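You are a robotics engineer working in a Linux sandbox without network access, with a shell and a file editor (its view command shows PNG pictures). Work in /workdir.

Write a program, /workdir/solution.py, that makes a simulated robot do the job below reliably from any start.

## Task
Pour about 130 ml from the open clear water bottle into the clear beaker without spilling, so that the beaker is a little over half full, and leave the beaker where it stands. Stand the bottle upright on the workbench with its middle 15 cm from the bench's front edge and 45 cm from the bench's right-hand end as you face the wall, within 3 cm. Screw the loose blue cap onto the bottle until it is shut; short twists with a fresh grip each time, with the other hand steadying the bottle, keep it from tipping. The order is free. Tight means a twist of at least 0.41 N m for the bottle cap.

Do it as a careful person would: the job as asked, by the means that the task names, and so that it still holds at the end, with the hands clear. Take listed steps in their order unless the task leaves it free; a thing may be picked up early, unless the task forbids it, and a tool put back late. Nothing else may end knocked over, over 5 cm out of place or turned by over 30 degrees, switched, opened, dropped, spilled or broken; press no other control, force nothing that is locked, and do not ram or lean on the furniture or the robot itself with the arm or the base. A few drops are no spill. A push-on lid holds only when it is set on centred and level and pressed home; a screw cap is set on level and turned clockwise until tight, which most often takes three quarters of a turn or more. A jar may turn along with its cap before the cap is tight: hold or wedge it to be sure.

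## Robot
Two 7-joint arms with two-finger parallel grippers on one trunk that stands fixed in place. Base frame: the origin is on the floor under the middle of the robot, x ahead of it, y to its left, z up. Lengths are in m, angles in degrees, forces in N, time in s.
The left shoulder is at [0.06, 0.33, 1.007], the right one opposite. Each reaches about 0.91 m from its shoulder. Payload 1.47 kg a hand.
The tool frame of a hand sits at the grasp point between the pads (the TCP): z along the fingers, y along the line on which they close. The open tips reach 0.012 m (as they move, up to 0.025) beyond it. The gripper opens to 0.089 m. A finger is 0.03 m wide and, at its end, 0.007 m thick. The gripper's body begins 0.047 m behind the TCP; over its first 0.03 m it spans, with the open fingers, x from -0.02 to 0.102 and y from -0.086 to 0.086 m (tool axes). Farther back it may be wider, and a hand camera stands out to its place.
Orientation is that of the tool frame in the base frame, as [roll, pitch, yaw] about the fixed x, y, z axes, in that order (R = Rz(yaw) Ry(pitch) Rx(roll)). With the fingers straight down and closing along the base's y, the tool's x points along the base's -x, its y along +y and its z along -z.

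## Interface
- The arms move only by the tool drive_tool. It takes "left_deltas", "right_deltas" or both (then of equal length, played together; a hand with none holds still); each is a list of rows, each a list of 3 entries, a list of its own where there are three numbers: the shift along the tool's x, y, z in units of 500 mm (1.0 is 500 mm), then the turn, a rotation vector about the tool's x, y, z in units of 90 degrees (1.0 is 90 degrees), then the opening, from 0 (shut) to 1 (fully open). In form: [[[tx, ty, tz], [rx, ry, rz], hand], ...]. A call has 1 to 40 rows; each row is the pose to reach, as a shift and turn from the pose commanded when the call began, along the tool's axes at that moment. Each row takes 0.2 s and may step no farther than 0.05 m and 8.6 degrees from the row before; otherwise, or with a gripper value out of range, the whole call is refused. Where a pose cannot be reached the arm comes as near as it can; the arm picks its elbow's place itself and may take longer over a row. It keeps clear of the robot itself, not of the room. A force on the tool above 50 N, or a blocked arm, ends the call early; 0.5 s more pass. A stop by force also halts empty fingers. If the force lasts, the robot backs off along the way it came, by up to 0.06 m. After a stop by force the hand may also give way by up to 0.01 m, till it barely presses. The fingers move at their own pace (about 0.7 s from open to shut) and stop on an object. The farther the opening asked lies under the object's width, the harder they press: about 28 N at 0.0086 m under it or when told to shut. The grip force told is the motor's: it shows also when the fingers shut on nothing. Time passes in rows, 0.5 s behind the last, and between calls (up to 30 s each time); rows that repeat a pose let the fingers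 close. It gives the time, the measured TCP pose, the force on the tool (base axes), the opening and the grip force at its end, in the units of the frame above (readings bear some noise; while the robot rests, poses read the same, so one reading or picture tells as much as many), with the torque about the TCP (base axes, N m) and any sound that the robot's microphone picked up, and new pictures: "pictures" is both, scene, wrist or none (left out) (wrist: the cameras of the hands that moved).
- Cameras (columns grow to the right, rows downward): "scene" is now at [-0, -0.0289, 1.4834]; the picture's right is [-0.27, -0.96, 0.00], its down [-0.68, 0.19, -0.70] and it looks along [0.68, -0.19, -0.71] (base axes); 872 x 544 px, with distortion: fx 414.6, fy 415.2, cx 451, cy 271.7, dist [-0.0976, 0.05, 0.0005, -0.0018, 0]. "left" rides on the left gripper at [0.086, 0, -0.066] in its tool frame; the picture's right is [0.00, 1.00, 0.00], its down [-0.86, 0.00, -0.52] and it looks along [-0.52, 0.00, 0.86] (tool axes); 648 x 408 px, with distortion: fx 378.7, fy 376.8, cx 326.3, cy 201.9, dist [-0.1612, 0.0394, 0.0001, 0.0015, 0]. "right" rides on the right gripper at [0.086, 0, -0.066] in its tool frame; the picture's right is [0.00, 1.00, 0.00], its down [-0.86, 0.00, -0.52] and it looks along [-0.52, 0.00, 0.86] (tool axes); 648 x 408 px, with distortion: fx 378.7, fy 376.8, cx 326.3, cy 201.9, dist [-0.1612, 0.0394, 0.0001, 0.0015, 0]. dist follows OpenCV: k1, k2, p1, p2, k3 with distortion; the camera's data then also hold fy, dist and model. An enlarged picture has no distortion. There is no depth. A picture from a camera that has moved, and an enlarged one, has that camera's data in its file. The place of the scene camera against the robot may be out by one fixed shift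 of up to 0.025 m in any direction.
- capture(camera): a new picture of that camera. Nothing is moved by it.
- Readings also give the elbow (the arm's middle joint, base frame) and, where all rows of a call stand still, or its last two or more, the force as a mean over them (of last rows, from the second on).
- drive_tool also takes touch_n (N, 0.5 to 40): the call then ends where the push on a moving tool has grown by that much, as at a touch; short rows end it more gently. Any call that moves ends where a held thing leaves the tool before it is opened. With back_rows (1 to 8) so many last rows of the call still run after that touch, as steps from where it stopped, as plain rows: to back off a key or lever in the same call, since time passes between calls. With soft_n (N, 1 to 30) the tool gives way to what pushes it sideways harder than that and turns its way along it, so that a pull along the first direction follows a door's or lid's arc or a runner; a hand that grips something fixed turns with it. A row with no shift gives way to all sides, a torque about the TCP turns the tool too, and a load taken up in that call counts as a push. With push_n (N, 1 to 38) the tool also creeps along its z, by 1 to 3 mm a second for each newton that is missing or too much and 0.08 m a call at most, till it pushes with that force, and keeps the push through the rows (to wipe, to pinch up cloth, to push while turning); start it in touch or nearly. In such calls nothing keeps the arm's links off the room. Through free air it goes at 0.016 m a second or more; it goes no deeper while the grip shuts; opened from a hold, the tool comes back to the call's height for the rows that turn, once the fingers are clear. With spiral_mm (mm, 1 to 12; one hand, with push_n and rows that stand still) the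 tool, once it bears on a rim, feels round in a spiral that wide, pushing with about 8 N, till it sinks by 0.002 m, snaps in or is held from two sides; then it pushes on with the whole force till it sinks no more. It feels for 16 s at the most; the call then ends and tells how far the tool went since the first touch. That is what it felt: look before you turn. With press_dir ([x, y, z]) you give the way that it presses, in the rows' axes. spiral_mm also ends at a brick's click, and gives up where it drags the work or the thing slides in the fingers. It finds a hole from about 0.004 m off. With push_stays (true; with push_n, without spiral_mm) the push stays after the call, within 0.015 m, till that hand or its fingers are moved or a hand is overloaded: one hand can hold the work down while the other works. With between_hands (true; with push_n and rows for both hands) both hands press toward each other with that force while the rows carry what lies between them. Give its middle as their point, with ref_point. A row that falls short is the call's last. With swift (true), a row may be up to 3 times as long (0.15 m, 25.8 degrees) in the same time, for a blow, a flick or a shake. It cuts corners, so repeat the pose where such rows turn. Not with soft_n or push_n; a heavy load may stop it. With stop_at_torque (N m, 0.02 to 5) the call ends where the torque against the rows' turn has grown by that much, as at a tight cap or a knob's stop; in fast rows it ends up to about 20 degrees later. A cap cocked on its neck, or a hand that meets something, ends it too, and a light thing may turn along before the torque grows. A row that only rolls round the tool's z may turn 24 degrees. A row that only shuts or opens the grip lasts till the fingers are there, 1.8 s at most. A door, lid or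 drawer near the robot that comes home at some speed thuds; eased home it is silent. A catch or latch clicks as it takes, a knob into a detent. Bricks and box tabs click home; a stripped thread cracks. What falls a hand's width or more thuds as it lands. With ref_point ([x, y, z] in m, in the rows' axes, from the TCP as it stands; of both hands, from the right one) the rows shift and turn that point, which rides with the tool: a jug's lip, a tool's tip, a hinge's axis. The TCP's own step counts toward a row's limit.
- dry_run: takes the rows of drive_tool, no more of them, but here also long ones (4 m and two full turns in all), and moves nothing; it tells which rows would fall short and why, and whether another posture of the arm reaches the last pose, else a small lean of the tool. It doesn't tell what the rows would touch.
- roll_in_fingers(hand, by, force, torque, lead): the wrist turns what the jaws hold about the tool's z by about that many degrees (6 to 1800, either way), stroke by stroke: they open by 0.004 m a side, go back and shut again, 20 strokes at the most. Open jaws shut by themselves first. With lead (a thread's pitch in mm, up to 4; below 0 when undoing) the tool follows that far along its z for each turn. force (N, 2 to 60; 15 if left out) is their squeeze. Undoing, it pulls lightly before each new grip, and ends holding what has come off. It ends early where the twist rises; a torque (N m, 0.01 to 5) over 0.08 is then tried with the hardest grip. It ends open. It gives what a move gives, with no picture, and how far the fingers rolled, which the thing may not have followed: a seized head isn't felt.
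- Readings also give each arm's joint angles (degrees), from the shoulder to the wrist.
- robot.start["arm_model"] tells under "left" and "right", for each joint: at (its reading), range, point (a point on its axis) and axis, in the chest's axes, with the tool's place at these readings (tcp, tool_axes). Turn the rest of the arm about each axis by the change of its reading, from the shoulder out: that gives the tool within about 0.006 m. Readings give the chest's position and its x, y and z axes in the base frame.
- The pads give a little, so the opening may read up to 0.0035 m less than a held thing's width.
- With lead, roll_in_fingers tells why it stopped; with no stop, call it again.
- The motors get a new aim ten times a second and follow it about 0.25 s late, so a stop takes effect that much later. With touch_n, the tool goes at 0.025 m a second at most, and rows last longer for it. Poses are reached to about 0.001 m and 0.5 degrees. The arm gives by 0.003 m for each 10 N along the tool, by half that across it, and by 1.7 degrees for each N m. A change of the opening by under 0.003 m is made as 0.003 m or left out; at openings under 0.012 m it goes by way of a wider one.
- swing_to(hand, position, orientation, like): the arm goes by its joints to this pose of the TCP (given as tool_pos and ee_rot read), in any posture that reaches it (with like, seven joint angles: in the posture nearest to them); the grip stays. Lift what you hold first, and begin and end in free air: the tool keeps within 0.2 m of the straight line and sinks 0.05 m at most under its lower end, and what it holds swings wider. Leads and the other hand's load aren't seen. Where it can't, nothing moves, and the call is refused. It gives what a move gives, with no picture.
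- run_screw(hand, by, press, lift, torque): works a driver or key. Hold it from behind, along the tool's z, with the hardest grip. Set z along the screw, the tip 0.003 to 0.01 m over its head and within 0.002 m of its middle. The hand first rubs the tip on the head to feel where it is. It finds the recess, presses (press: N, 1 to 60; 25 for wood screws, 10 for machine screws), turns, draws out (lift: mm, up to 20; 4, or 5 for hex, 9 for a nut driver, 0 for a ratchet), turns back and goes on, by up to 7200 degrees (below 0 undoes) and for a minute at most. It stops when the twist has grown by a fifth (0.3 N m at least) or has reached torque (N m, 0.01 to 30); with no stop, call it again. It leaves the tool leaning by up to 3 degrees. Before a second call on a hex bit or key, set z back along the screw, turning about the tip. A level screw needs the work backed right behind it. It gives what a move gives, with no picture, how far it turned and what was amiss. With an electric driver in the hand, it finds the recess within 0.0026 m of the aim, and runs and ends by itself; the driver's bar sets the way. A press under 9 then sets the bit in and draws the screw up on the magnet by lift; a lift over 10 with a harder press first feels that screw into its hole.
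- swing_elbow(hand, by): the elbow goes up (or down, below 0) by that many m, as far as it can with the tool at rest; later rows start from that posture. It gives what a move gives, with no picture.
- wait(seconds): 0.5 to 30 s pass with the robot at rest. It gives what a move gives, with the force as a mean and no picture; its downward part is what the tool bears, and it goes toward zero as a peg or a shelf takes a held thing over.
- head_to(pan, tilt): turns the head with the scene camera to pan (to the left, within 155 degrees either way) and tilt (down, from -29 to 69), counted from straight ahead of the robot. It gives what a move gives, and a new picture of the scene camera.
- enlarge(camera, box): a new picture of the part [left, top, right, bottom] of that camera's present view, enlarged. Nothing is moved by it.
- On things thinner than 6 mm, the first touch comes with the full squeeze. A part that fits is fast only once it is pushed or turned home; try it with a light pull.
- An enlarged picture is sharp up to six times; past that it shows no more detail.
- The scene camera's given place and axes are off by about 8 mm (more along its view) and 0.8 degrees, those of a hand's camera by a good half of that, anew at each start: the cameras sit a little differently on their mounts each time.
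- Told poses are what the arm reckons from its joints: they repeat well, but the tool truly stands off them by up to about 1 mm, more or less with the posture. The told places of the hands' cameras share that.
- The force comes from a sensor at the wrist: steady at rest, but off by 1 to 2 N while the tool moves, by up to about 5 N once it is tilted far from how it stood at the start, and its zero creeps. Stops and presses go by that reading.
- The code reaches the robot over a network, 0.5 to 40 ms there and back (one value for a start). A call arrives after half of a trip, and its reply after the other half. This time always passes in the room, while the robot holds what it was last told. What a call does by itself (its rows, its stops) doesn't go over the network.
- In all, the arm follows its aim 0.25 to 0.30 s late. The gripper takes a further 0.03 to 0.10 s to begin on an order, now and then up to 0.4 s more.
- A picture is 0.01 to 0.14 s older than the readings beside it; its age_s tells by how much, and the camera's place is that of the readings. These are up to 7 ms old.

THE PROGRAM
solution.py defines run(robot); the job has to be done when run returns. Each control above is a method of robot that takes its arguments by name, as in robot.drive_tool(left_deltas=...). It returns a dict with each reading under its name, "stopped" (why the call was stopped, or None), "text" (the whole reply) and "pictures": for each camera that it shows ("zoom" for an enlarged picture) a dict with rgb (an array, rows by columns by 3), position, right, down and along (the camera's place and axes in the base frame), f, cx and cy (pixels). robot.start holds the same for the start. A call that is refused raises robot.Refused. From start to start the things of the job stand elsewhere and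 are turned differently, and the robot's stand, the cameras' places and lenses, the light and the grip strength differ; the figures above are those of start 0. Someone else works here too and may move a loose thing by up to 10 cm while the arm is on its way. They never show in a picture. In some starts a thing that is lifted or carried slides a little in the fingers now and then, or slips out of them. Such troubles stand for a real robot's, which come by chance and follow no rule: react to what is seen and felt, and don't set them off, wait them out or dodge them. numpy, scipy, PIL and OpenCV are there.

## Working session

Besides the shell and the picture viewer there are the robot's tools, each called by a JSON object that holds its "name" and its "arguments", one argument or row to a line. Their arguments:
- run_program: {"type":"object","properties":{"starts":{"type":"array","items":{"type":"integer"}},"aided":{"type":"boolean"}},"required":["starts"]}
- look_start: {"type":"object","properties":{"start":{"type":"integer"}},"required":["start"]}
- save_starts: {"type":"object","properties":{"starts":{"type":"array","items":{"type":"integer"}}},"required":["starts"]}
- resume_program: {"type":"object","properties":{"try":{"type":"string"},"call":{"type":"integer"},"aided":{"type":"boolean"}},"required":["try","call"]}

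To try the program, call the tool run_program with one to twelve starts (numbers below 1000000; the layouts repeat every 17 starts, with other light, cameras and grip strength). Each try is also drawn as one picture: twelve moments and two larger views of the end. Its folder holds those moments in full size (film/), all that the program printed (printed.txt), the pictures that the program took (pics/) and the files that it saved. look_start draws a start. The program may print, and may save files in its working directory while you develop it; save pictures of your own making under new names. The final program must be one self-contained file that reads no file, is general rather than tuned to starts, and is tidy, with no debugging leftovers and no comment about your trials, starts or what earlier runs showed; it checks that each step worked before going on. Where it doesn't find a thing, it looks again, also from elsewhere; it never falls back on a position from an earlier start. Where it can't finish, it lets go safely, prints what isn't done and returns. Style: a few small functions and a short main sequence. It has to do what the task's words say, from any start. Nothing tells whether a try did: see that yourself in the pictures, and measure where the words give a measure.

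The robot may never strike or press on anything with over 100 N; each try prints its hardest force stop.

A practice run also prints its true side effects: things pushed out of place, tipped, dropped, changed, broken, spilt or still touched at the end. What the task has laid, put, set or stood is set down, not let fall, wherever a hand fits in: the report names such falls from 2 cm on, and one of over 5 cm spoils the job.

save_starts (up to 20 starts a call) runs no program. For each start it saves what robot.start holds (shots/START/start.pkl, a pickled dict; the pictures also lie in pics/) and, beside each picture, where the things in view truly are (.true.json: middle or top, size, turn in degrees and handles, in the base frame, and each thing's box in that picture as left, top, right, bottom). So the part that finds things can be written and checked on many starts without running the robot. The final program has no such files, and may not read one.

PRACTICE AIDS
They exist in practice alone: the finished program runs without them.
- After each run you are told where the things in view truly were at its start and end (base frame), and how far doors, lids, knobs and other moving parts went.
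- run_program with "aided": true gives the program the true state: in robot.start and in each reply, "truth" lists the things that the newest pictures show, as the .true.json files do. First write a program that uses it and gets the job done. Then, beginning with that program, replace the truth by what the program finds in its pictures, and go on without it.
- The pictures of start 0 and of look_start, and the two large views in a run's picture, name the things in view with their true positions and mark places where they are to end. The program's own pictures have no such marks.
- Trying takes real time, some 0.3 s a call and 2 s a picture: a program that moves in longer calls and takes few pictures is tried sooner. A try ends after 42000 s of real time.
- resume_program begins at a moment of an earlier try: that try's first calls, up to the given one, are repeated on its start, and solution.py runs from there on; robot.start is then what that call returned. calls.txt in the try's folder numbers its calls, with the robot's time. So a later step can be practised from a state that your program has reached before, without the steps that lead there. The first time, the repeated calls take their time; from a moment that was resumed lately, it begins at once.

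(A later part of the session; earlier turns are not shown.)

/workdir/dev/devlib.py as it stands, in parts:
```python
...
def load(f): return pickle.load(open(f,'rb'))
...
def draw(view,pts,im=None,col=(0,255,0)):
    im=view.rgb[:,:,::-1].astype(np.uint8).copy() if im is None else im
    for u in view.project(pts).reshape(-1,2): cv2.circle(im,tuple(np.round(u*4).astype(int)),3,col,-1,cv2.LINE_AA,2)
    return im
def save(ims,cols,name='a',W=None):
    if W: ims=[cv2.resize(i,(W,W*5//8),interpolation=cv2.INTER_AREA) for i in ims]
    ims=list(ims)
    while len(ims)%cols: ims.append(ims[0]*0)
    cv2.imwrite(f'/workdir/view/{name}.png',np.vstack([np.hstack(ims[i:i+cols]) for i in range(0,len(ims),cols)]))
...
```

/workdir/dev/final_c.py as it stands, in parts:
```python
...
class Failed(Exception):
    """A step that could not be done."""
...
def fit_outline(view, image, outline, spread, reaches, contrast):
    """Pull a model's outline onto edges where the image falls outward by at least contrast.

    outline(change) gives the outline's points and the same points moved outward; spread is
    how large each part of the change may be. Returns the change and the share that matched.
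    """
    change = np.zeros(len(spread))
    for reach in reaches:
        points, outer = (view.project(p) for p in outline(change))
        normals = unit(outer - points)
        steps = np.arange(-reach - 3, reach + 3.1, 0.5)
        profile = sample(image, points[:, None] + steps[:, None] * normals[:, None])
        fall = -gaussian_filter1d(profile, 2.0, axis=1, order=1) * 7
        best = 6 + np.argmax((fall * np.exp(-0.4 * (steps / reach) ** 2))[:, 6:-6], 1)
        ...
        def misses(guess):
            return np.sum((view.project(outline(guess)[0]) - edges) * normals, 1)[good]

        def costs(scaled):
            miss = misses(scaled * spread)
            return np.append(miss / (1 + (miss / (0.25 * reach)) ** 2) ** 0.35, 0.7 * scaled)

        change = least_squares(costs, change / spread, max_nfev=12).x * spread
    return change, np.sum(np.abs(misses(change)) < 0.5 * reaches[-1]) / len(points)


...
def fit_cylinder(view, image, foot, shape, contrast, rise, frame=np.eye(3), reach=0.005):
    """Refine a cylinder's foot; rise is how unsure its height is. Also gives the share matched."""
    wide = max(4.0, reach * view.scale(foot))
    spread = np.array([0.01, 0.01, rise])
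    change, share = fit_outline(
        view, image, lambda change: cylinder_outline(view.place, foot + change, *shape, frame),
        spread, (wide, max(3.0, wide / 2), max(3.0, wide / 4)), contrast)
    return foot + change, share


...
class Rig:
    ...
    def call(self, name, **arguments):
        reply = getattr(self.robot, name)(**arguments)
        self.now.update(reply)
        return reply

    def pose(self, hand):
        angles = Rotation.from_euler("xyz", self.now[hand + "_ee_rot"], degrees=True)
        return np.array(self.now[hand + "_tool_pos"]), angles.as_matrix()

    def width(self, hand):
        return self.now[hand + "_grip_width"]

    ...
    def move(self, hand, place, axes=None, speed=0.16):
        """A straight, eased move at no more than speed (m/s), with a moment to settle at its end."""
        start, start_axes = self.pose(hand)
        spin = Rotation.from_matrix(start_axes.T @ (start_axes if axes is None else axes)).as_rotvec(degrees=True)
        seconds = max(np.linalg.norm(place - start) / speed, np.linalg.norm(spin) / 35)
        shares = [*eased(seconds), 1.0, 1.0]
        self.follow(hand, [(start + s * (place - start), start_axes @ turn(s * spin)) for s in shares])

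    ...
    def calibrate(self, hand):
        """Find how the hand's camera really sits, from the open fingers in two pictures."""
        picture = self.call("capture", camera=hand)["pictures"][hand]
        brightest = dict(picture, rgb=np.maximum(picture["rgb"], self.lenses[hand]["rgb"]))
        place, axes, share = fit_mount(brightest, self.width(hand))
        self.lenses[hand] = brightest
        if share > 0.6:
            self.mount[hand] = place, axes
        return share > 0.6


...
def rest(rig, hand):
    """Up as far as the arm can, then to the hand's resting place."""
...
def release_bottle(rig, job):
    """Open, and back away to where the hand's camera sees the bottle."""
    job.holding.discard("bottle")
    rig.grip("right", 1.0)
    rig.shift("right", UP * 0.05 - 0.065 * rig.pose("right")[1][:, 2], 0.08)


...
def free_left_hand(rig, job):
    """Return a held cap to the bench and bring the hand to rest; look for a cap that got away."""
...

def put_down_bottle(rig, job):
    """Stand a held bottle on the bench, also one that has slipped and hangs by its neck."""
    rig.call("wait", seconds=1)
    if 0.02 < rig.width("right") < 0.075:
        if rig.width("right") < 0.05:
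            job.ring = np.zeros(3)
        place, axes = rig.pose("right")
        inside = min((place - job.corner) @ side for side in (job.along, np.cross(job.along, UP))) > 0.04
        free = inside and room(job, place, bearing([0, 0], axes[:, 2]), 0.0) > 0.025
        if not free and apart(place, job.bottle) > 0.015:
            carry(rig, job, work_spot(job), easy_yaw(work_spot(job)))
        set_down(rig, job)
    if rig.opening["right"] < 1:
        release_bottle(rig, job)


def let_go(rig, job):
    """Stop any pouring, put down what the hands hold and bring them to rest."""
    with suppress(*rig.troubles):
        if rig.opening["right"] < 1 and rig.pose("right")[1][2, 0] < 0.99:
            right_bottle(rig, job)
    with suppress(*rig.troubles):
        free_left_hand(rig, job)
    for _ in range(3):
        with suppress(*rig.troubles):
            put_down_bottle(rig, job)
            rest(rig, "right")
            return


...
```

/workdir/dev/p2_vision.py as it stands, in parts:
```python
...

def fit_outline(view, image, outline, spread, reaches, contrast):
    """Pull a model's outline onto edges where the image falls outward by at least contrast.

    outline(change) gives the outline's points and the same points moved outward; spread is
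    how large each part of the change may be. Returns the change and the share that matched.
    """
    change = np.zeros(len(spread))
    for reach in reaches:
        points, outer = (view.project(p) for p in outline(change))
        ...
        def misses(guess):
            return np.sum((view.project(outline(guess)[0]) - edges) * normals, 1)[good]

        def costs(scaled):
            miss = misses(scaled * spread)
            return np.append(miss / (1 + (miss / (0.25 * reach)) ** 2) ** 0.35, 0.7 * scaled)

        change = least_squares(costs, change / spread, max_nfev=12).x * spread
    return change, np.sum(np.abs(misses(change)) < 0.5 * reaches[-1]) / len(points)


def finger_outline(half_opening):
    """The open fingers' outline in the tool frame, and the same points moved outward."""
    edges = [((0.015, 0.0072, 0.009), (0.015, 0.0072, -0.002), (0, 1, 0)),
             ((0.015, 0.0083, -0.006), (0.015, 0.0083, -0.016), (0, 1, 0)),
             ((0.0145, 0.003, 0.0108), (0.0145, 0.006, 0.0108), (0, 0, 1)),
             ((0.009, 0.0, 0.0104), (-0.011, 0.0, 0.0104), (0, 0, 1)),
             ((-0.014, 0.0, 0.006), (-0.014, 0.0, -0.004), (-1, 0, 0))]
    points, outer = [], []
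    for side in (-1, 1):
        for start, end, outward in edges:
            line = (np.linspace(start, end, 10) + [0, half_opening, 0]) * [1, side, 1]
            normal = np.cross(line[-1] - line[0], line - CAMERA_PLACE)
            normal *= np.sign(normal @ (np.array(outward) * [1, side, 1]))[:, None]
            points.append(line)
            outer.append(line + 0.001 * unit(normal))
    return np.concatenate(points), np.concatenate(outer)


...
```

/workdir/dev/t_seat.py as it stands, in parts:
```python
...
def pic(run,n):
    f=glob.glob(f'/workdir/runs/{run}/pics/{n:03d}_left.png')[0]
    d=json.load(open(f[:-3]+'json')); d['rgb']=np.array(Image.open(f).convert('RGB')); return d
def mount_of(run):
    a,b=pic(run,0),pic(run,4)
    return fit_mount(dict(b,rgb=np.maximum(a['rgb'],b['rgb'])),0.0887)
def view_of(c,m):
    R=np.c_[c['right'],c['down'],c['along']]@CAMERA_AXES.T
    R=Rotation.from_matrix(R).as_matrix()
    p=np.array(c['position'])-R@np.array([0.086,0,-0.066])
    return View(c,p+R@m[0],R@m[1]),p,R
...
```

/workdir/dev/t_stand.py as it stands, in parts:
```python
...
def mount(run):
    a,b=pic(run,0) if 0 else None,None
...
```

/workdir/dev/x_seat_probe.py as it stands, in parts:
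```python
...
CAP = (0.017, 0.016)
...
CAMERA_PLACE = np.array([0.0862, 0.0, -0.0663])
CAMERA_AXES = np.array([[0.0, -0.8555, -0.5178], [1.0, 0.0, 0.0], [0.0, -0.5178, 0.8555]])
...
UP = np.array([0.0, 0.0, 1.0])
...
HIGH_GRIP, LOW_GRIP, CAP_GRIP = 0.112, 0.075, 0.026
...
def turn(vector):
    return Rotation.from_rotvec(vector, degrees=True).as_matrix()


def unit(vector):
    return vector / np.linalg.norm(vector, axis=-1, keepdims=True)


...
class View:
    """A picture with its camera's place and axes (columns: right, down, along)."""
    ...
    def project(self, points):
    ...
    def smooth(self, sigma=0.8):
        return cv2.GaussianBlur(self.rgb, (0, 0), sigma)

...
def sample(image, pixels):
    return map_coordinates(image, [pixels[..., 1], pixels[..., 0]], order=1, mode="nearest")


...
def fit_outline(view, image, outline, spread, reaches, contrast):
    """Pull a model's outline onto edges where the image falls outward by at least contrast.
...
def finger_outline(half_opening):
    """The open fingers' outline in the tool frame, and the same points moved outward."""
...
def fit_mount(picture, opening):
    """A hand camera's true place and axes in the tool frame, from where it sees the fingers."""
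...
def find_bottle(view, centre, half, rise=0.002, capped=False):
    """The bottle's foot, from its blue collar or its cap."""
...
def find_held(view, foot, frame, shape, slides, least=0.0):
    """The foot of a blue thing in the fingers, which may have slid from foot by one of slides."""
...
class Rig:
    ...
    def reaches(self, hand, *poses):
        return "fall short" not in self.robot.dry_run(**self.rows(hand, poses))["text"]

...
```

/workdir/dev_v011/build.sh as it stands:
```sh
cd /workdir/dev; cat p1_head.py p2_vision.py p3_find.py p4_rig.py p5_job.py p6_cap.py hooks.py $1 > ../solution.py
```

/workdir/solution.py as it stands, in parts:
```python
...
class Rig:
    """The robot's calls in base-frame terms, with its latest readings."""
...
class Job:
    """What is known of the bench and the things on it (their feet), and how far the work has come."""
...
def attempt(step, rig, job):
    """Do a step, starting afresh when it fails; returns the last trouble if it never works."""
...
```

{"name": "resume_program", "arguments": {
  "try": "033_start31443",
  "call": 130,
  "aided": true
}}

```text
start 31443: the program ran to its end; ended at 224 s after 22 calls; force stops 0; side effects: water bottle is still touched; water bottle/cap is still touched; picture: runs/035_start31443/film.png
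truly, at the start (base frame, m): water bottle middle [0.577, 0.016, 0.944], turned 70.0 degrees; beaker middle [0.723, -0.22, 0.893], turned -139.0 degrees; workbench middle [0.9, 0.7, 0.425], turned -90.0 degrees
truly, at the end (base frame, m): water bottle middle [0.552, 0.2, 0.944], turned 96.0 degrees; beaker middle [0.723, -0.22, 0.893], turned -139.0 degrees; workbench middle [0.9, 0.7, 0.425], turned -90.0 degrees; bottle cap middle [0.55, 0.203, 1.053], turned -130.0 degrees; brass tip cleaner middle [0.86, 0.14, 0.863], turned -90.0 degrees; solder wire middle [0.838, 0.048, 0.876]; iron cord middle [0.852, 0.068, 0.857]; solder spool middle [0.87, 0.045, 0.888], turned to -0.0 degrees (shut 0.0, open 360.0); solder reel stand middle [0.87, 0.045, 0.874], turned -90.0 degrees; soldering iron middle [0.929, 0.225, 0.891], turned 0.0 degrees; header board middle [0.93, 0.355, 0.858], turned -90.0 degrees; iron rest middle [0.957, 0.225, 0.876], turned -90.0 degrees
truly, parts that move: solder spool turns from 0 (shut) to 360 (open) degrees: -0 at the start, -0 to -0 on the way, -0 at the end
[0.542, 0.187, 1.087], 'size': [0.034, 0.034, 0.016], 'yaw': -130.0, 'tilt': 0, 'foot_top_z': [1.079, 1.095]}]
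bottle [0.54936569 0.19793166 0.851     ] hold [0.00914867 0.01467348 0.02751407]
mouth [0.55851435 0.21260514 1.06651407]
over pos [0.5592, 0.2126, 1.0725] rot [-179.8, 0.3, 59.8] F [0.1, -0.1, -0.1] T [0.01, 0.01, 0.01] g 0.0335 R [0.5513, 0.2005, 0.9248] [3.9, -2.5, -3.1] None
      [{'name': 'water bottle', 'centre': [0.551, 0.201, 0.944], 'size': [0.066, 0.066, 0.188], 'yaw': 96.0, 'tilt': 0, 'foot_top_z': [0.85, 1.038]}, {'name': 'bottle cap', 'centre': [0.551, 0.2, 1.054], 'size': [0.034, 0.034, 0.016], 'yaw': -130.0, 'tilt': 0, 'foot_top_z': [1.046, 1.062]}]
lowered pos [0.5593, 0.2127, 1.0545] rot [-179.8, 0.3, 59.8] F [-0.5, 0.5, 0.3] T [-0.02, -0.09, 0.0] g 0.0335 R [0.5516, 0.2005, 0.9247] [3.9, -1.9, -2.6] stopped in row 2 (left hand): the force on the tool changed by as much as was asked; the commanded pose now lies on the row's line, as far along as the tool got
      [{'name': 'water bottle', 'centre': [0.552, 0.201, 0.944], 'size': [0.066, 0.066, 0.188], 'yaw': 96.0, 'tilt': 0, 'foot_top_z': [0.85, 1.038]}, {'name': 'bottle cap', 'centre': [0.552, 0.2, 1.037], 'size': [0.034, 0.034, 0.016], 'yaw': -130.0, 'tilt': 0, 'foot_top_z': [1.028, 1.045]}]
time: 222.1
left_tool_pos: [0.5586, 0.213, 1.0549]
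left_ee_rot: [-180.0, 0.2, 60.0]
left_ft_force: [0.9, -2.1, 5.8]
left_mean force: [-0.52, -0.44, 4.92]
left_wrist_torque: [-0.12, -0.02, 0.05]
left_grip_width: 0.0335
left_grip_force: 27.8
left_joint angles: [0.9, 6.6, 13.1, 94.8, -1.3, 78.8, 74.2]
left_elbow: [0.1451, 0.317, 1.292]
right_tool_pos: [0.5511, 0.2007, 0.9248]
right_ee_rot: [100.4, -89.7, 101.8]
right_ft_force: [2.7, -1.2, -2.6]
right_mean force: [4.09, -1.72, -2.69]
right_wrist_torque: [0.15, -0.4, 0.56]
right_grip_width: 0.0612
right_grip_force: 26.7
right_joint angles: [37.0, 3
spiral pos [0.5586, 0.213, 1.0549] rot [-180.0, 0.2, 60.0] F [0.9, -2.1, 5.8] T [-0.12, -0.02, 0.05] g 0.0335 R [0.5511, 0.2007, 0.9248] [2.7, -1.2, -2.6] None
      [{'name': 'water bottle', 'centre': [0.551, 0.201, 0.944], 'size': [0.066, 0.066, 0.188], 'yaw': 96.0, 'tilt': 0, 'foot_top_z': [0.85, 1.038]}, {'name': 'bottle cap', 'centre': [0.551, 0.201, 1.037], 'size': [0.034, 0.034, 0.016], 'yaw': -130.0, 'tilt': 0, 'foot_top_z': [1.029, 1.045]}]
up pos [0.5583, 0.2149, 1.071] rot [-179.9, 0.1, 60.1] F [-0.3, -0.1, 0.1] T [0.01, -0.06, 0.0] g 0.0335 R [0.5518, 0.2, 0.9246] [3.7, -2.7, -2.8] None
```

```bash
cd /workdir; cp dev/final_c.py solution.py; ls runs | tail -2; cat runs/035_start31443/printed.txt | cut -c1-520
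```

```text
034_start31443
035_start31443
hover pos [0.5535, 0.198, 1.1044] rot [-180.0, 0.3, 59.8] F [-0.3, -0.3, 0.2] T [0.03, -0.05, 0.01] g 0.0335 R [0.5516, 0.2005, 0.9249] [3.8, -2.3, -2.5] None
      [{'name': 'water bottle', 'centre': [0.551, 0.201, 0.944], 'size': [0.066, 0.066, 0.188], 'yaw': 95.0, 'tilt': 0, 'foot_top_z': [0.85, 1.038]}, {'name': 'bottle cap', 'centre': [0.546, 0.186, 1.087], 'size': [0.034, 0.034, 0.016], 'yaw': -130.0, 'tilt': 0, 'foot_top_z': [1.078, 1.095]}]
bottle [0.54992652 0.19840899 0.851     ] hold [0.00904491 0.01462241 0.02746753]
mouth [0.55897143 0.2130314  1.06646753]
over pos [0.5594, 0.2132, 1.0731] rot [-180.0, 0.3, 59.8] F [0.2, -0.3, -0.1] T [0.04, 0.01, 0.01] g 0.0335 R [0.5516, 0.2005, 0.9249] [3.9, -2.4, -2.5] None
      [{'name': 'water bottle', 'centre': [0.551, 0.201, 0.944], 'size': [0.066, 0.066, 0.188], 'yaw': 95.0, 'tilt': 0, 'foot_top_z': [0.85, 1.038]}, {'name': 'bottle cap', 'centre': [0.552, 0.201, 1.055], 'size': [0.034, 0.034, 0.016], 'yaw': -130.0, 'tilt': 0, 'foot_top_z': [1.047, 1.063]}]
lowered pos [0.5592, 0.2132, 1.0546] rot [-179.9, 0.3, 59.8] F [-0.4, -0.2, 0.7] T [0.1, 0.04, 0.0] g 0.0335 R [0.5515, 0.2004, 0.9249] [4.1, -2.0, -2.6] stopped in row 2 (left hand): the force on the tool changed by as much as was asked; the commanded pose now lies on the row's line, as far along as the tool got
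      [{'name': 'water bottle', 'centre': [0.551, 0.201, 0.944], 'size': [0.066, 0.066, 0.188], 'yaw': 95.0, 'tilt': 0, 'foot_top_z': [0.85, 1.038]}, {'name': 'bottle cap', 'centre': [0.551, 0.201, 1.037], 'size': [0.034, 0.034, 0.016], 'yaw': -130.0, 'tilt': 0, 'foot_top_z': [1.028, 1.045]}]
time: 195.8
left_tool_pos: [0.557, 0.2127, 1.0547]
left_ee_rot: [179.5, -0.1, 58.9]
left_ft_force: [3.3, 0.1, 4.9]
left_mean force: [-0.56, -0.38, 4.88]
left_wrist_torque: [-0.04, -0.05, 0.07]
left_grip_width: 0.0335
left_grip_force: 28.0
left_joint angles: [-0.1, 5.9, 14.2, 95.8, -1.4, 78.0, 73.2]
left_elbow: [0.1408, 0.3171, 1.293]
right_tool_pos: [0.5508, 0.2005, 0.9251]
right_ee_rot: [47.0, -89.2, 155.2]
right_ft_force: [2.9, -4.0, -2.7]
right_mean force: [3.86, -2.08, -2.6]
right_wrist_torque: [0.15, -0.66, 0.63]
right_grip_width: 0.0616
right_grip_force: 27.0
right_joint angles: [37.2, 3
spiral pos [0.557, 0.2127, 1.0547] rot [179.5, -0.1, 58.9] F [3.3, 0.1, 4.9] T [-0.04, -0.05, 0.07] g 0.0335 R [0.5508, 0.2005, 0.9251] [2.9, -4.0, -2.7] None
      [{'name': 'water bottle', 'centre': [0.55, 0.201, 0.944], 'size': [0.066, 0.066, 0.188], 'yaw': 95.0, 'tilt': 1, 'foot_top_z': [0.85, 1.039]}, {'name': 'bottle cap', 'centre': [0.549, 0.201, 1.037], 'size': [0.034, 0.034, 0.016], 'yaw': -131.0, 'tilt': 1, 'foot_top_z': [1.028, 1.045]}]
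up pos [0.5563, 0.212, 1.0715] rot [179.7, 0.1, 59.7] F [-0.1, -0.2, 0.0] T [0.02, -0.02, 0.0] g 0.0335 R [0.5512, 0.2006, 0.9248] [3.3, -2.0, -2.9] None
hover pos [0.5494, 0.1989, 1.1048] rot [-179.8, 0.3, 59.8] F [-0.1, 0.0, 0.0] T [-0.01, -0.02, 0.0] g 0.0335 R [0.5513, 0.2005, 0.9248] [3.6, -2.3, -2.9] None
      [{'name': 'water bottle', 'centre': [0.551, 0.2, 0.944], 'size': [0.066, 0.066, 0.188], 'yaw': 96.0, 'tilt': 0, 'foot_top_z': [0.85, 1.038]}, {'name': 'bottle cap', 'centre': [0.542, 0.187, 1.087], 'size': [0.034, 0.034, 0.016], 'yaw': -130.0, 'tilt': 0, 'foot_top_z': [1.079, 1.095]}]
bottle [0.54936569 0.19793166 0.851     ] hold [0.00914867 0.01467348 0.02751407]
mouth [0.55851435 0.21260514 1.06651407]
over pos [0.5592, 0.2126, 1.0725] rot [-179.8, 0.3, 59.8] F [0.1, -0.1, -0.1] T [0.01, 0.01, 0.01] g 0.0335 R [0.5513, 0.2005, 0.9248] [3.9, -2.5, -3.1] None
      [{'name': 'water bottle', 'centre': [0.551, 0.201, 0.944], 'size': [0.066, 0.066, 0.188], 'yaw': 96.0, 'tilt': 0, 'foot_top_z': [0.85, 1.038]}, {'name': 'bottle cap', 'centre': [0.551, 0.2, 1.054], 'size': [0.034, 0.034, 0.016], 'yaw': -130.0, 'tilt': 0, 'foot_top_z': [1.046, 1.062]}]
lowered pos [0.5593, 0.2127, 1.0545] rot [-179.8, 0.3, 59.8] F [-0.5, 0.5, 0.3] T [-0.02, -0.09, 0.0] g 0.0335 R [0.5516, 0.2005, 0.9247] [3.9, -1.9, -2.6] stopped in row 2 (left hand): the force on the tool changed by as much as was asked; the commanded pose now lies on the row's line, as far along as the tool got
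      [{'name': 'water bottle', 'centre': [0.552, 0.201, 0.944], 'size': [0.066, 0.066, 0.188], 'yaw': 96.0, 'tilt': 0, 'foot_top_z': [0.85, 1.038]}, {'name': 'bottle cap', 'centre': [0.552, 0.2, 1.037], 'size': [0.034, 0.034, 0.016], 'yaw': -130.0, 'tilt': 0, 'foot_top_z': [1.028, 1.045]}]
time: 222.1
left_tool_pos: [0.5586, 0.213, 1.0549]
left_ee_rot: [-180.0, 0.2, 60.0]
left_ft_force: [0.9, -2.1, 5.8]
left_mean force: [-0.52, -0.44, 4.92]
left_wrist_torque: [-0.12, -0.02, 0.05]
left_grip_width: 0.0335
left_grip_force: 27.8
left_joint angles: [0.9, 6.6, 13.1, 94.8, -1.3, 78.8, 74.2]
left_elbow: [0.1451, 0.317, 1.292]
right_tool_pos: [0.5511, 0.2007, 0.9248]
right_ee_rot: [100.4, -89.7, 101.8]
right_ft_force: [2.7, -1.2, -2.6]
right_mean force: [4.09, -1.72, -2.69]
right_wrist_torque: [0.15, -0.4, 0.56]
right_grip_width: 0.0612
right_grip_force: 26.7
right_joint angles: [37.0, 3
spiral pos [0.5586, 0.213, 1.0549] rot [-180.0, 0.2, 60.0] F [0.9, -2.1, 5.8] T [-0.12, -0.02, 0.05] g 0.0335 R [0.5511, 0.2007, 0.9248] [2.7, -1.2, -2.6] None
      [{'name': 'water bottle', 'centre': [0.551, 0.201, 0.944], 'size': [0.066, 0.066, 0.188], 'yaw': 96.0, 'tilt': 0, 'foot_top_z': [0.85, 1.038]}, {'name': 'bottle cap', 'centre': [0.551, 0.201, 1.037], 'size': [0.034, 0.034, 0.016], 'yaw': -130.0, 'tilt': 0, 'foot_top_z': [1.029, 1.045]}]
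up pos [0.5583, 0.2149, 1.071] rot [-179.9, 0.1, 60.1] F [-0.3, -0.1, 0.1] T [0.01, -0.06, 0.0] g 0.0335 R [0.5518, 0.2, 0.9246] [3.7, -2.7, -2.8] None
```

```bash
cd /workdir/dev; cat > t_seat2.py <<'E'
from t_seat import *
run='033_start31443'
a,b=pic(run,0),pic(run,4)
for op in (0.0883,0.0884,0.0885,0.0886,0.0887,0.0888,0.0889,0.089,0.0891):
    m=fit_mount(dict(b,rgb=np.maximum(a['rgb'],b['rgb'])),op)
    print(op,(m[0]-CAMERA_PLACE)*1000,Rotation.from_matrix(m[1]@CAMERA_AXES.T).as_rotvec(degrees=True),round(m[2],2))
print('where each mount puts the neck, against where the hand hovered next')
m=mount_of(run)
for n,nxt in ((154,161),(161,168),(225,232),(296,302),(527,534)):
    out=[]
    for mm in (m,(CAMERA_PLACE,CAMERA_AXES)):
        v,p,R=view_of(pic(run,n),mm); _,p2,_=view_of(pic(run,nxt),mm)
        foot=find_bottle(v,np.array([p[0],p[1],0.8507]),0.02,0.001)
        slides=np.mgrid[-0.012:0.0121:0.001,0:1,-0.004:0.0121:0.001].reshape(3,-1).T@R.T
        cap=find_held(v,p-UP*CAP_GRIP,np.eye(3),CAP,slides)
        out+=[(foot-p2)[:2]*1000,'aim',(foot-cap+p)[:2]*1000,'holdz %.1f'%((p-cap)[2]*1000),'|']
    print(n,*out)
ims=[]
for r in (run,'032_start31134'):
    a,b=pic(r,0),pic(r,4); m=mount_of(r)
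    for c in (a,b,dict(b,rgb=np.maximum(a['rgb'],b['rgb']))):
        ims.append(draw(View(c,m[0],m[1]),finger_outline(0.0887/2)[0]))
save(ims,3,'mount_fit')
E
python t_seat2.py
```

```text
0.0883 [-4.2   3.72  8.7 ] [-0.18  0.01 -0.1 ] 0.77
0.0884 [-4.11  3.69  8.62] [-0.19  0.01 -0.11] 0.73
0.0885 [-4.03  3.67  8.53] [-0.19  0.01 -0.11] 0.72
0.0886 [-3.95  3.65  8.45] [-0.2   0.01 -0.11] 0.72
0.0887 [-3.88  3.65  8.37] [-0.2   0.01 -0.11] 0.72
0.0888 [-3.79  3.64  8.29] [-0.2   0.01 -0.11] 0.64
0.0889 [-3.71  3.63  8.21] [-0.2   0.01 -0.11] 0.6
0.089 [-3.62  3.61  8.13] [-0.2   0.01 -0.11] 0.58
0.0891 [-3.53  3.59  8.05] [-0.21  0.01 -0.11] 0.57
where each mount puts the neck, against where the hand hovered next
154 [ 2.45 -4.68] aim [551.25 202.62] holdz 27.4 | [-0.03 -0.23] aim [548.09 203.3 ] holdz 19.5 |
161 [ 1.95 -5.09] aim [551.55 202.66] holdz 27.3 | [-0.42 -0.7 ] aim [547.64 201.07] holdz 16.7 |
225 [ 3.32 -4.95] aim [551.63 204.11] holdz 28.2 | [ 0.87 -0.51] aim [548.25 203.79] holdz 19.2 |
296 [ 2.08 -4.65] aim [552.63 204.83] holdz 28.2 | [-0.44 -0.27] aim [549.   204.35] holdz 18.5 |
527 [ 3.09 -3.57] aim [552.28 205.99] holdz 28.0 | [0.66 0.93] aim [551.56 213.56] holdz 26.7 |
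```

View /workdir/view/mount_fit.png

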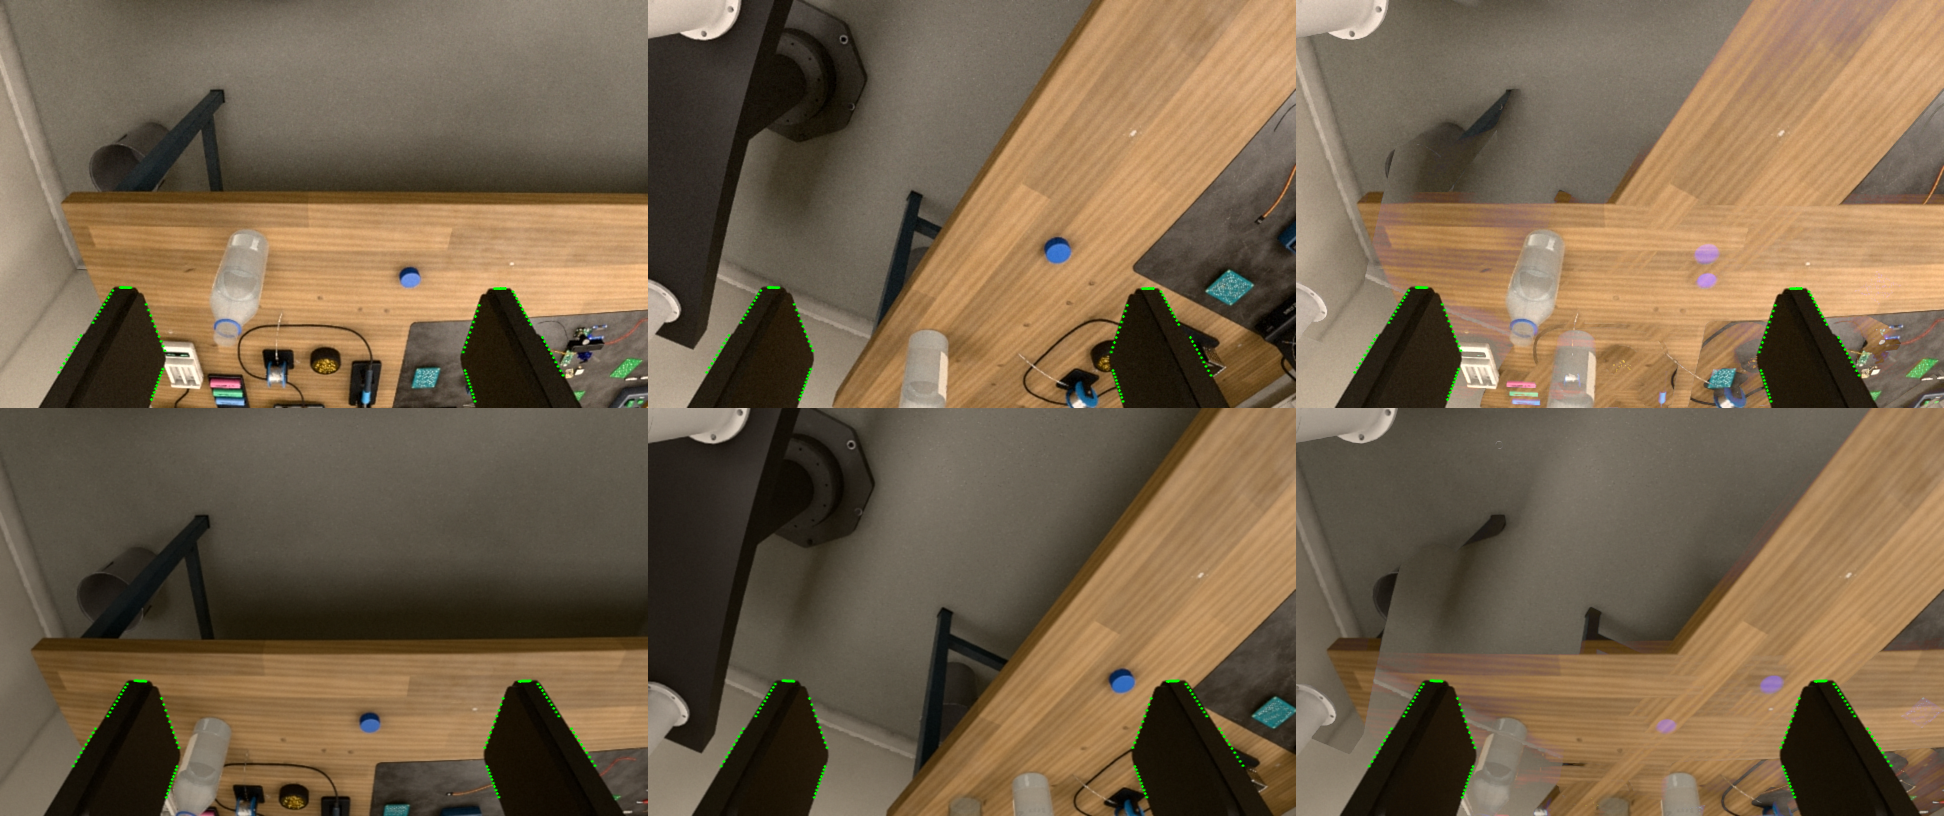

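```bash
cd /workdir/dev; cat > t_cal.py <<'E'
from devlib import *
import json
from PIL import Image
from multiprocessing import Pool
def pic(f):
    d=json.load(open(f[:-3]+'json')); d['rgb']=np.array(Image.open(f).convert('RGB')); return d
def resid(c,m,op):
    v=View(c,m[0],m[1]); dark=-np.sqrt(v.smooth().max(2))
    pts,outer=(v.project(p) for p in finger_outline(op/2)); n=unit(outer-pts)
    steps=np.arange(-7,7.1,0.25); prof=sample(dark,pts[:,None]+steps[:,None]*n[:,None])
    fall=-gaussian_filter1d(prof,4.0,axis=1,order=1)*14
    b=fall[:,8:-8].argmax(1)+8
    return np.where(fall[np.arange(len(b)),b]>0.6,steps[b],np.nan)
def one(a):
    run,h=a
    fs=sorted(glob.glob(f'{run}/pics/*_{h}.png'))[:2]
    if len(fs)<2: return None
    A,B=map(pic,fs); c=dict(B,rgb=np.maximum(A['rgb'],B['rgb']))
    if c['rgb'].shape[:2]!=(408,648): return None
    m=fit_mount(c,0.0887); r=resid(c,m,0.0887)
    return run.split('/')[-1],h,(m[0]-CAMERA_PLACE)*1000,m[2],fit_mount(c,0.0890)[2],r
if __name__=='__main__':
    runs={}
    for r in sorted(glob.glob('/workdir/runs/0*')):
        if 15<=int(r.split('/')[-1][:3])<=33 and os.path.exists(r+'/pics/004_left.png'): runs[r.split('start')[1]]=r
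    with Pool(4) as p: out=[o for o in p.map(one,[(r,h) for r in runs.values() for h in('left','right')]) if o]
    pickle.dump(out,open('/tmp/cal.pkl','wb'))
    out.sort(key=lambda o:o[3]); print(len(out))
    for o in out[:14]+out[-3:]: print(o[0],o[1],o[2],'share %.2f %.2f'%(o[3],o[4]),'within 2px %.2f'%np.mean(np.abs(o[5])<2))
    R=np.array([o[5] for o in out]).reshape(len(out),2,5,10); Z=np.array([o[2] for o in out])
    print('median residual per edge (side x edge, first/last pt)'); print(np.nanmedian(R[...,[0,-1]],0).reshape(2,-1))
    print('spread'); print(np.nanstd(R[...,[0,-1]],0).reshape(2,-1))
    print('mount spread',Z.std(0),'mean',Z.mean(0),'max',np.abs(Z).max(0)); print('lowest 2px',sorted(round(np.mean(np.abs(o[5])<2),2) for o in out)[:10])
E
nproc; time python t_cal.py
```

```text
2
118
032_start31134 left [-8.68 -1.5   8.15] share 0.63 0.70 within 2px 0.95
015_start40 right [-8.43 -1.44  6.13] share 0.65 0.69 within 2px 0.83
021_start4283 left [-8.12  2.41  5.77] share 0.68 0.68 within 2px 0.86
021_start6527 left [-4.92  4.88  1.29] share 0.68 0.67 within 2px 0.87
020_start54 left [-6.19 -1.96  1.86] share 0.69 0.78 within 2px 0.98
015_start44 right [ 3.77 -3.54 -1.79] share 0.71 0.71 within 2px 1.00
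031_start3964 right [3.98 1.98 0.31] share 0.71 0.61 within 2px 1.00
021_start2024 left [ 7.85 -0.78 -7.11] share 0.72 0.72 within 2px 0.97
024_start5906 left [-1.07  1.87  2.74] share 0.72 0.69 within 2px 0.97
033_start31443 left [-3.88  3.65  8.37] share 0.72 0.58 within 2px 0.99
021_start12346 right [ 2.76 -5.03  1.86] share 0.73 0.70 within 2px 0.91
032_start30001 left [-0.99  5.04 -0.34] share 0.73 0.73 within 2px 0.99
032_start30413 left [-5.82  1.86  8.69] share 0.76 0.76 within 2px 1.00
015_start49 left [-4.98 -8.87  5.36] share 0.77 0.76 within 2px 0.90
032_start30413 right [2.14 0.57 0.31] share 1.00 0.91 within 2px 1.00
032_start30516 right [ 1.53 -0.07  0.83] share 1.00 0.91 within 2px 1.00
032_start30825 right [ 2.01 -0.1  -1.09] share 1.00 1.00 within 2px 1.00
median residual per edge (side x edge, first/last pt)
[[ 0.25  0.5  -1.    0.    0.    0.    0.25  0.    0.5   0.5 ]
 [ 0.25  0.5  -1.    0.25 -0.25  0.    0.25  0.    0.5   0.62]]
spread
[[0.46 0.57 1.07 1.03 0.18 0.22 0.31 0.3  0.3  0.36]
 [0.46 0.54 1.11 1.08 0.2  0.25 0.31 0.33 0.35 0.59]]
mount spread [3.61 2.75 4.58] mean [-0.32  0.1  -0.03] max [ 8.68  8.87 11.17]
lowest 2px [np.float64(0.83), np.float64(0.86), np.float64(0.87), np.float64(0.89), np.float64(0.89), np.float64(0.89), np.float64(0.9), np.float64(0.9), np.float64(0.9), np.float64(0.9)]
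real	0m21.914s
user	0m40.234s
sys	0m2.704s
```

```bash
cd /workdir/dev; cat > t_cal2.py <<'E'
from t_cal import *
def forced(c,op,shift):
    view=View(c,CAMERA_PLACE,CAMERA_AXES); dark=-np.sqrt(view.smooth().max(2)); model=np.array(finger_outline(op/2))
    outline=lambda ch:(model-CAMERA_PLACE-shift-ch[:3])@turn(ch[3:])+CAMERA_PLACE
    ch,share=fit_outline(view,dark,outline,np.array([0.005]*3+[0.2]*3),(5,3,2),0.6)
    return shift+ch[:3],share
def two(o):
    run,h,good=o[:3]; rng=np.random.default_rng(abs(hash(run+h))%2**31); out=[]
    A,B=map(pic,sorted(glob.glob(f'/workdir/runs/{run}/pics/*_{h}.png'))[:2]); c=dict(B,rgb=np.maximum(A['rgb'],B['rgb']))
    for s in (A,B):
        m=fit_mount(s,0.0887); out.append((0,np.linalg.norm((m[0]-CAMERA_PLACE)*1000-good),m[2]))
    for _ in range(4):
        p,sh=forced(c,0.0887,good/1000+rng.normal(0,0.004,3)); out.append((1,np.linalg.norm(p*1000-good),sh))
    return out
if __name__=='__main__':
    with Pool(2) as p: a=np.concatenate(p.map(two,pickle.load(open('/tmp/cal.pkl','rb'))))
    for kind,name in ((0,'single pictures'),(1,'started off')):
        b=a[a[:,0]==kind]; print(name)
        for lo,hi in((0,.2),(.2,.3),(.3,.4),(.4,.45),(.45,.5),(.5,.55),(.55,.6),(.6,.7),(.7,1.1)):
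            e=b[(b[:,2]>=lo)&(b[:,2]<hi),1]
            if len(e): print('  share %.2f-%.2f n %3d error median %.1f max %.1f'%(lo,hi,len(e),np.median(e),e.max()))
E
python t_cal2.py
```

```text
single pictures
  share 0.55-0.60 n   1 error median 0.5 max 0.5
  share 0.60-0.70 n  10 error median 0.1 max 0.4
  share 0.70-1.10 n 225 error median 0.1 max 0.5
started off
  share 0.00-0.20 n  89 error median 8.5 max 20.1
  share 0.20-0.30 n  89 error median 7.0 max 30.3
  share 0.30-0.40 n  80 error median 6.5 max 27.0
  share 0.40-0.45 n  37 error median 5.9 max 8.5
  share 0.45-0.50 n  21 error median 5.3 max 8.0
  share 0.50-0.55 n  13 error median 5.0 max 9.4
  share 0.55-0.60 n   6 error median 4.7 max 6.8
  share 0.60-0.70 n   7 error median 0.1 max 3.9
  share 0.70-1.10 n 130 error median 0.0 max 1.0
```

```bash
cd /workdir/dev; cat > t_cal3.py <<'E'
from t_cal import *
import inspect
code=open('p2_vision.py').read(); i=code.index('def fit_outline'); j=code.index('def finger_outline')
exec(code[i:j].replace('def fit_outline','def fit2').replace('< 0.5 * reaches[-1]','< 2.0'))
def forced(c,op,shift):
    view=View(c,CAMERA_PLACE,CAMERA_AXES); dark=-np.sqrt(view.smooth().max(2)); model=np.array(finger_outline(op/2))
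    outline=lambda ch:(model-CAMERA_PLACE-shift-ch[:3])@turn(ch[3:])+CAMERA_PLACE
    ch,share=fit2(view,dark,outline,np.array([0.005]*3+[0.2]*3),(5,3,2),0.6)
    return shift+ch[:3],share
def two(o):
    run,h,good=o[:3]; rng=np.random.default_rng(abs(hash(run+h))%2**31); out=[]
    A,B=map(pic,sorted(glob.glob(f'/workdir/runs/{run}/pics/*_{h}.png'))[:2]); c=dict(B,rgb=np.maximum(A['rgb'],B['rgb']))
    for op in (0.0884,0.0887,0.089):
        p,sh=forced(c,op,np.round(good)/1000); out.append((0,np.linalg.norm(p*1000-good),sh))
    for _ in range(4):
        p,sh=forced(c,0.0887,good/1000+rng.normal(0,0.004,3)); out.append((1,np.linalg.norm(p*1000-good),sh))
    return out
if __name__=='__main__':
    with Pool(2) as p: a=np.concatenate(p.map(two,pickle.load(open('/tmp/cal.pkl','rb'))))
    for kind,name in ((0,'started right'),(1,'started off')):
        b=a[a[:,0]==kind]; print(name)
        for lo,hi in((0,.4),(.4,.5),(.5,.6),(.6,.65),(.65,.7),(.7,.75),(.75,.8),(.8,.9),(.9,1.1)):
            e=b[(b[:,2]>=lo)&(b[:,2]<hi),1]
            if len(e): print('  share %.2f-%.2f n %3d error median %.1f max %.1f'%(lo,hi,len(e),np.median(e),e.max()))
E
python t_cal3.py; grep -n "fit_outline\|calibrate" p[0-9]_*.py
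```

```text
started right
  share 0.80-0.90 n  10 error median 0.3 max 0.7
  share 0.90-1.10 n 344 error median 0.3 max 0.8
started off
  share 0.00-0.40 n 219 error median 7.6 max 28.5
  share 0.40-0.50 n  34 error median 5.8 max 12.9
  share 0.50-0.60 n  66 error median 5.5 max 12.5
  share 0.60-0.65 n  11 error median 5.7 max 7.2
  share 0.65-0.70 n   7 error median 2.0 max 7.0
  share 0.70-0.75 n   1 error median 1.5 max 1.5
  share 0.75-0.80 n   1 error median 1.1 max 1.1
  share 0.80-0.90 n   8 error median 1.0 max 1.7
  share 0.90-1.10 n 125 error median 0.0 max 1.1
p2_vision.py:87:def fit_outline(view, image, outline, spread, reaches, contrast):
p2_vision.py:151:    change, share = fit_outline(view, dark, outline, np.array([0.005] * 3 + [0.2] * 3), (5, 3, 2), 0.6)
p3_find.py:25:    change, share = fit_outline(
p4_rig.py:117:    def calibrate(self, hand):
p5_job.py:90:    """Clear the head's view, calibrate the hand cameras, and find the bench and the things."""
p5_job.py:99:            rig.calibrate("right")
p5_job.py:106:        rig.calibrate(hand)
```

```bash
cd /workdir/dev; mkdir -p old33; cp p[0-9]_*.py old33/; python - <<'E'
def sub(f,a,b):
    s=open(f).read(); assert s.count(a)==1,(f,a,s.count(a)); open(f,'w').write(s.replace(a,b))
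sub('p2_vision.py','def fit_outline(view, image, outline, spread, reaches, contrast):','def fit_outline(view, image, outline, spread, reaches, contrast, tolerance):')
sub('p2_vision.py','''    how large each part of the change may be. Returns the change and the share that matched.
''','''    how large each part of the change may be. Returns the change, and the share of the points
    that then lie within tolerance (pixels) of an edge.
''')
sub('p2_vision.py','< 0.5 * reaches[-1]) / len(points)','< tolerance) / len(points)')
sub('p2_vision.py','(5, 3, 2), 0.6)','(5, 3, 2), 0.6, 2.0)')
sub('p3_find.py','spread, (wide, max(3.0, wide / 2), max(3.0, wide / 4)), contrast)','spread, (wide, max(3.0, wide / 2), max(3.0, wide / 4)), contrast, max(1.5, wide / 8))')
sub('p4_rig.py','''        """Find how the hand's camera really sits, from the open fingers in two pictures."""
        picture = self.call("capture", camera=hand)["pictures"][hand]
        brightest = dict(picture, rgb=np.maximum(picture["rgb"], self.lenses[hand]["rgb"]))
        place, axes, share = fit_mount(brightest, self.width(hand))
        self.lenses[hand] = brightest
        if share > 0.6:
            self.mount[hand] = place, axes
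        return share > 0.6
''','''        """Find how the hand's camera really sits, from the open fingers against several backgrounds."""
        for swivel in (0, -15, 30, -15):
            if swivel:
                self.move(hand, self.pose(hand)[0], turn(UP * swivel) @ self.pose(hand)[1])
            picture = self.call("capture", camera=hand)["pictures"][hand]
            self.lenses[hand] = dict(picture, rgb=np.maximum(picture["rgb"], self.lenses[hand]["rgb"]))
            place, axes, share = fit_mount(self.lenses[hand], self.width(hand))
            if share > 0.72:
                self.mount[hand] = place, axes
                return
        raise Failed(f"the {hand} camera could not be calibrated")
''')
sub('p6_cap.py','''def put_down_bottle(rig, job):
    """Stand a held bottle on the bench, also one that has slipped and hangs by its neck."""
''','''def free_right_hand(rig, job):
    """Stand a held bottle on the bench, also one that hangs by its neck, and bring the hand to rest."""
''')
sub('p6_cap.py','''    if rig.opening["right"] < 1:
        release_bottle(rig, job)
''','''    if rig.opening["right"] < 1:
        release_bottle(rig, job)
    rest(rig, "right")
''')
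sub('p6_cap.py','''    with suppress(*rig.troubles):
        free_left_hand(rig, job)
    for _ in range(3):
        with suppress(*rig.troubles):
            put_down_bottle(rig, job)
            rest(rig, "right")
            return
''','''    for free_hand in (free_left_hand, free_right_hand):
        for _ in range(3):
            with suppress(*rig.troubles):
                free_hand(rig, job)
                break
''')
E
cat p[0-9]_*.py > ../solution.py; cp ../solution.py final_d.py; diff final_c.py final_d.py; python -c "import ast;ast.parse(open('../solution.py').read())"; awk 'length>120' ../solution.py; md5sum ../solution.py
cat > t_cal4.py <<'E'
from t_cal import *
def f(o):
    run,h,good=o[:3]
    A,B=map(pic,sorted(glob.glob(f'/workdir/runs/{run}/pics/*_{h}.png'))[:2]); c=dict(B,rgb=np.maximum(A['rgb'],B['rgb']))
    return [fit_mount(c,op)[2] for op in (0.0883,0.0891)]
if __name__=='__main__':
    with Pool(2) as p: a=np.array(p.map(f,pickle.load(open('/tmp/cal.pkl','rb'))))
    print('lowest shares',np.sort(a.ravel())[:8])
E
python t_cal4.py; python -c "
for s in [31443,42001,42104,42207,42310,42413,42516,42619,42722,42825,42928,43031,43134]: print(s, s%17,end='; ')"
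```

```text
181c181
< def fit_outline(view, image, outline, spread, reaches, contrast):
---
> def fit_outline(view, image, outline, spread, reaches, contrast, tolerance):
185c185,186
<     how large each part of the change may be. Returns the change and the share that matched.
---
>     how large each part of the change may be. Returns the change, and the share of the points
>     that then lie within tolerance (pixels) of an edge.
210c211
<     return change, np.sum(np.abs(misses(change)) < 0.5 * reaches[-1]) / len(points)
---
>     return change, np.sum(np.abs(misses(change)) < tolerance) / len(points)
245c246
<     change, share = fit_outline(view, dark, outline, np.array([0.005] * 3 + [0.2] * 3), (5, 3, 2), 0.6)
---
>     change, share = fit_outline(view, dark, outline, np.array([0.005] * 3 + [0.2] * 3), (5, 3, 2), 0.6, 2.0)
273c274
<         spread, (wide, max(3.0, wide / 2), max(3.0, wide / 4)), contrast)
---
>         spread, (wide, max(3.0, wide / 2), max(3.0, wide / 4)), contrast, max(1.5, wide / 8))
558,565c559,569
<         """Find how the hand's camera really sits, from the open fingers in two pictures."""
<         picture = self.call("capture", camera=hand)["pictures"][hand]
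<         brightest = dict(picture, rgb=np.maximum(picture["rgb"], self.lenses[hand]["rgb"]))
<         place, axes, share = fit_mount(brightest, self.width(hand))
<         self.lenses[hand] = brightest
<         if share > 0.6:
<             self.mount[hand] = place, axes
<         return share > 0.6
---
>         """Find how the hand's camera really sits, from the open fingers against several backgrounds."""
>         for swivel in (0, -15, 30, -15):
>             if swivel:
>                 self.move(hand, self.pose(hand)[0], turn(UP * swivel) @ self.pose(hand)[1])
>             picture = self.call("capture", camera=hand)["pictures"][hand]
>             self.lenses[hand] = dict(picture, rgb=np.maximum(picture["rgb"], self.lenses[hand]["rgb"]))
>             place, axes, share = fit_mount(self.lenses[hand], self.width(hand))
>             if share > 0.72:
>                 self.mount[hand] = place, axes
>                 return
>         raise Failed(f"the {hand} camera could not be calibrated")
1148,1149c1152,1153
< def put_down_bottle(rig, job):
<     """Stand a held bottle on the bench, also one that has slipped and hangs by its neck."""
---
> def free_right_hand(rig, job):
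>     """Stand a held bottle on the bench, also one that hangs by its neck, and bring the hand to rest."""
1161a1166
>     rest(rig, "right")
1169,1175c1174,1178
<     with suppress(*rig.troubles):
<         free_left_hand(rig, job)
<     for _ in range(3):
<         with suppress(*rig.troubles):
<             put_down_bottle(rig, job)
<             rest(rig, "right")
<             return
---
>     for free_hand in (free_left_hand, free_right_hand):
>         for _ in range(3):
>             with suppress(*rig.troubles):
>                 free_hand(rig, job)
>                 break
b6320304e2c385a948a5702520122516  ../solution.py
lowest shares [0.81 0.84 0.87 0.89 0.89 0.89 0.89 0.9 ]
31443 10; 42001 11; 42104 12; 42207 13; 42310 14; 42413 15; 42516 16; 42619 0; 42722 1; 42825 2; 42928 3; 43031 4; 43134 5; 
```

```bash
cd /workdir/dev; cat final_d.py - > ../solution.py <<'E'


_fit=fit_mount; N=[0]
def fit_mount(p,o):
    r=_fit(p,o); N[0]+=1; print(N[0],np.round((r[0]-CAMERA_PLACE)*1000,1),round(r[2],2))
    return r if N[0]%4==0 else (r[0],r[1],0.0)
def run(robot):
    rig, job = Rig(robot), Job()
    print(attempt(survey, rig, job), job.corner, job.bottle, job.beaker, job.cap)
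E
```

```text
(no output)
```

{"name": "resume_program", "arguments": {
  "try": "033_start31443",
  "call": 0
}}

```text
refused: call: 1 to 506 in that try
```

```bash
cd /workdir; cp dev/final_d.py solution.py; md5sum solution.py
```

```text
b6320304e2c385a948a5702520122516  solution.py
```

```bash
cd /workdir/dev; cat final_d.py - > ../solution.py <<'E'


_fit=fit_mount; N=[0]
def fit_mount(p,o):
    r=_fit(p,o); N[0]+=1; print(N[0],np.round((r[0]-CAMERA_PLACE)*1000,1),round(r[2],2))
    return r if N[0]%4==0 else (r[0],r[1],0.0)
def run(robot):
    robot.start.setdefault('pictures',{})
    rig, job = Rig(robot), Job()
    for c in ('scene','left','right'):
        rig.lenses[c]=rig.call('capture',camera=c)['pictures'][c]
    print(attempt(survey, rig, job), job.corner, job.bottle, job.beaker, job.cap)
E
```

```text
(no output)
```

{"name": "resume_program", "arguments": {
  "try": "033_start31443",
  "call": 1
}}

```text
start 31443: the program ran to its end; ended at 43 s after 34 calls; force stops 0; side effects: none; picture: runs/036_start31443/film.png
truly, at the start (base frame, m): water bottle middle [0.577, 0.016, 0.944], turned 70.0 degrees; beaker middle [0.723, -0.22, 0.893], turned -139.0 degrees; workbench middle [0.9, 0.7, 0.425], turned -90.0 degrees
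truly, at the end (base frame, m): water bottle middle [0.577, 0.016, 0.944], turned 70.0 degrees; beaker middle [0.723, -0.22, 0.893], turned -139.0 degrees; workbench middle [0.9, 0.7, 0.425], turned -90.0 degrees; bottle cap middle [0.64, 0.28, 0.858], turned -90.0 degrees
1 [-3.3  3.9  8. ] 0.86
2 [-3.7  3.6  8.2] 1.0
3 [-3.7  3.6  8.2] 1.0
4 [-3.7  3.6  8.2] 1.0
5 [ 1.6 -0.8 -8. ] 0.99
6 [ 1.6 -0.8 -8. ] 0.99
7 [ 1.6 -0.8 -8. ] 0.99
8 [ 1.6 -0.8 -8. ] 0.99
9 [ 1.6 -0.7 -8. ] 0.99
10 [ 1.6 -0.7 -8. ] 0.99
11 [ 1.6 -0.7 -8. ] 0.99
12 [ 1.6 -0.7 -8. ] 0.99
None [ 0.50022607 -0.28854716  0.85      ] [0.57857882 0.01532063 0.85      ] [ 0.71832062 -0.22182876  0.85      ] [0.64711801 0.28298343 0.85      ]
```

```bash
cd /workdir; cp dev/final_d.py solution.py; md5sum solution.py
```

```text
b6320304e2c385a948a5702520122516  solution.py
```

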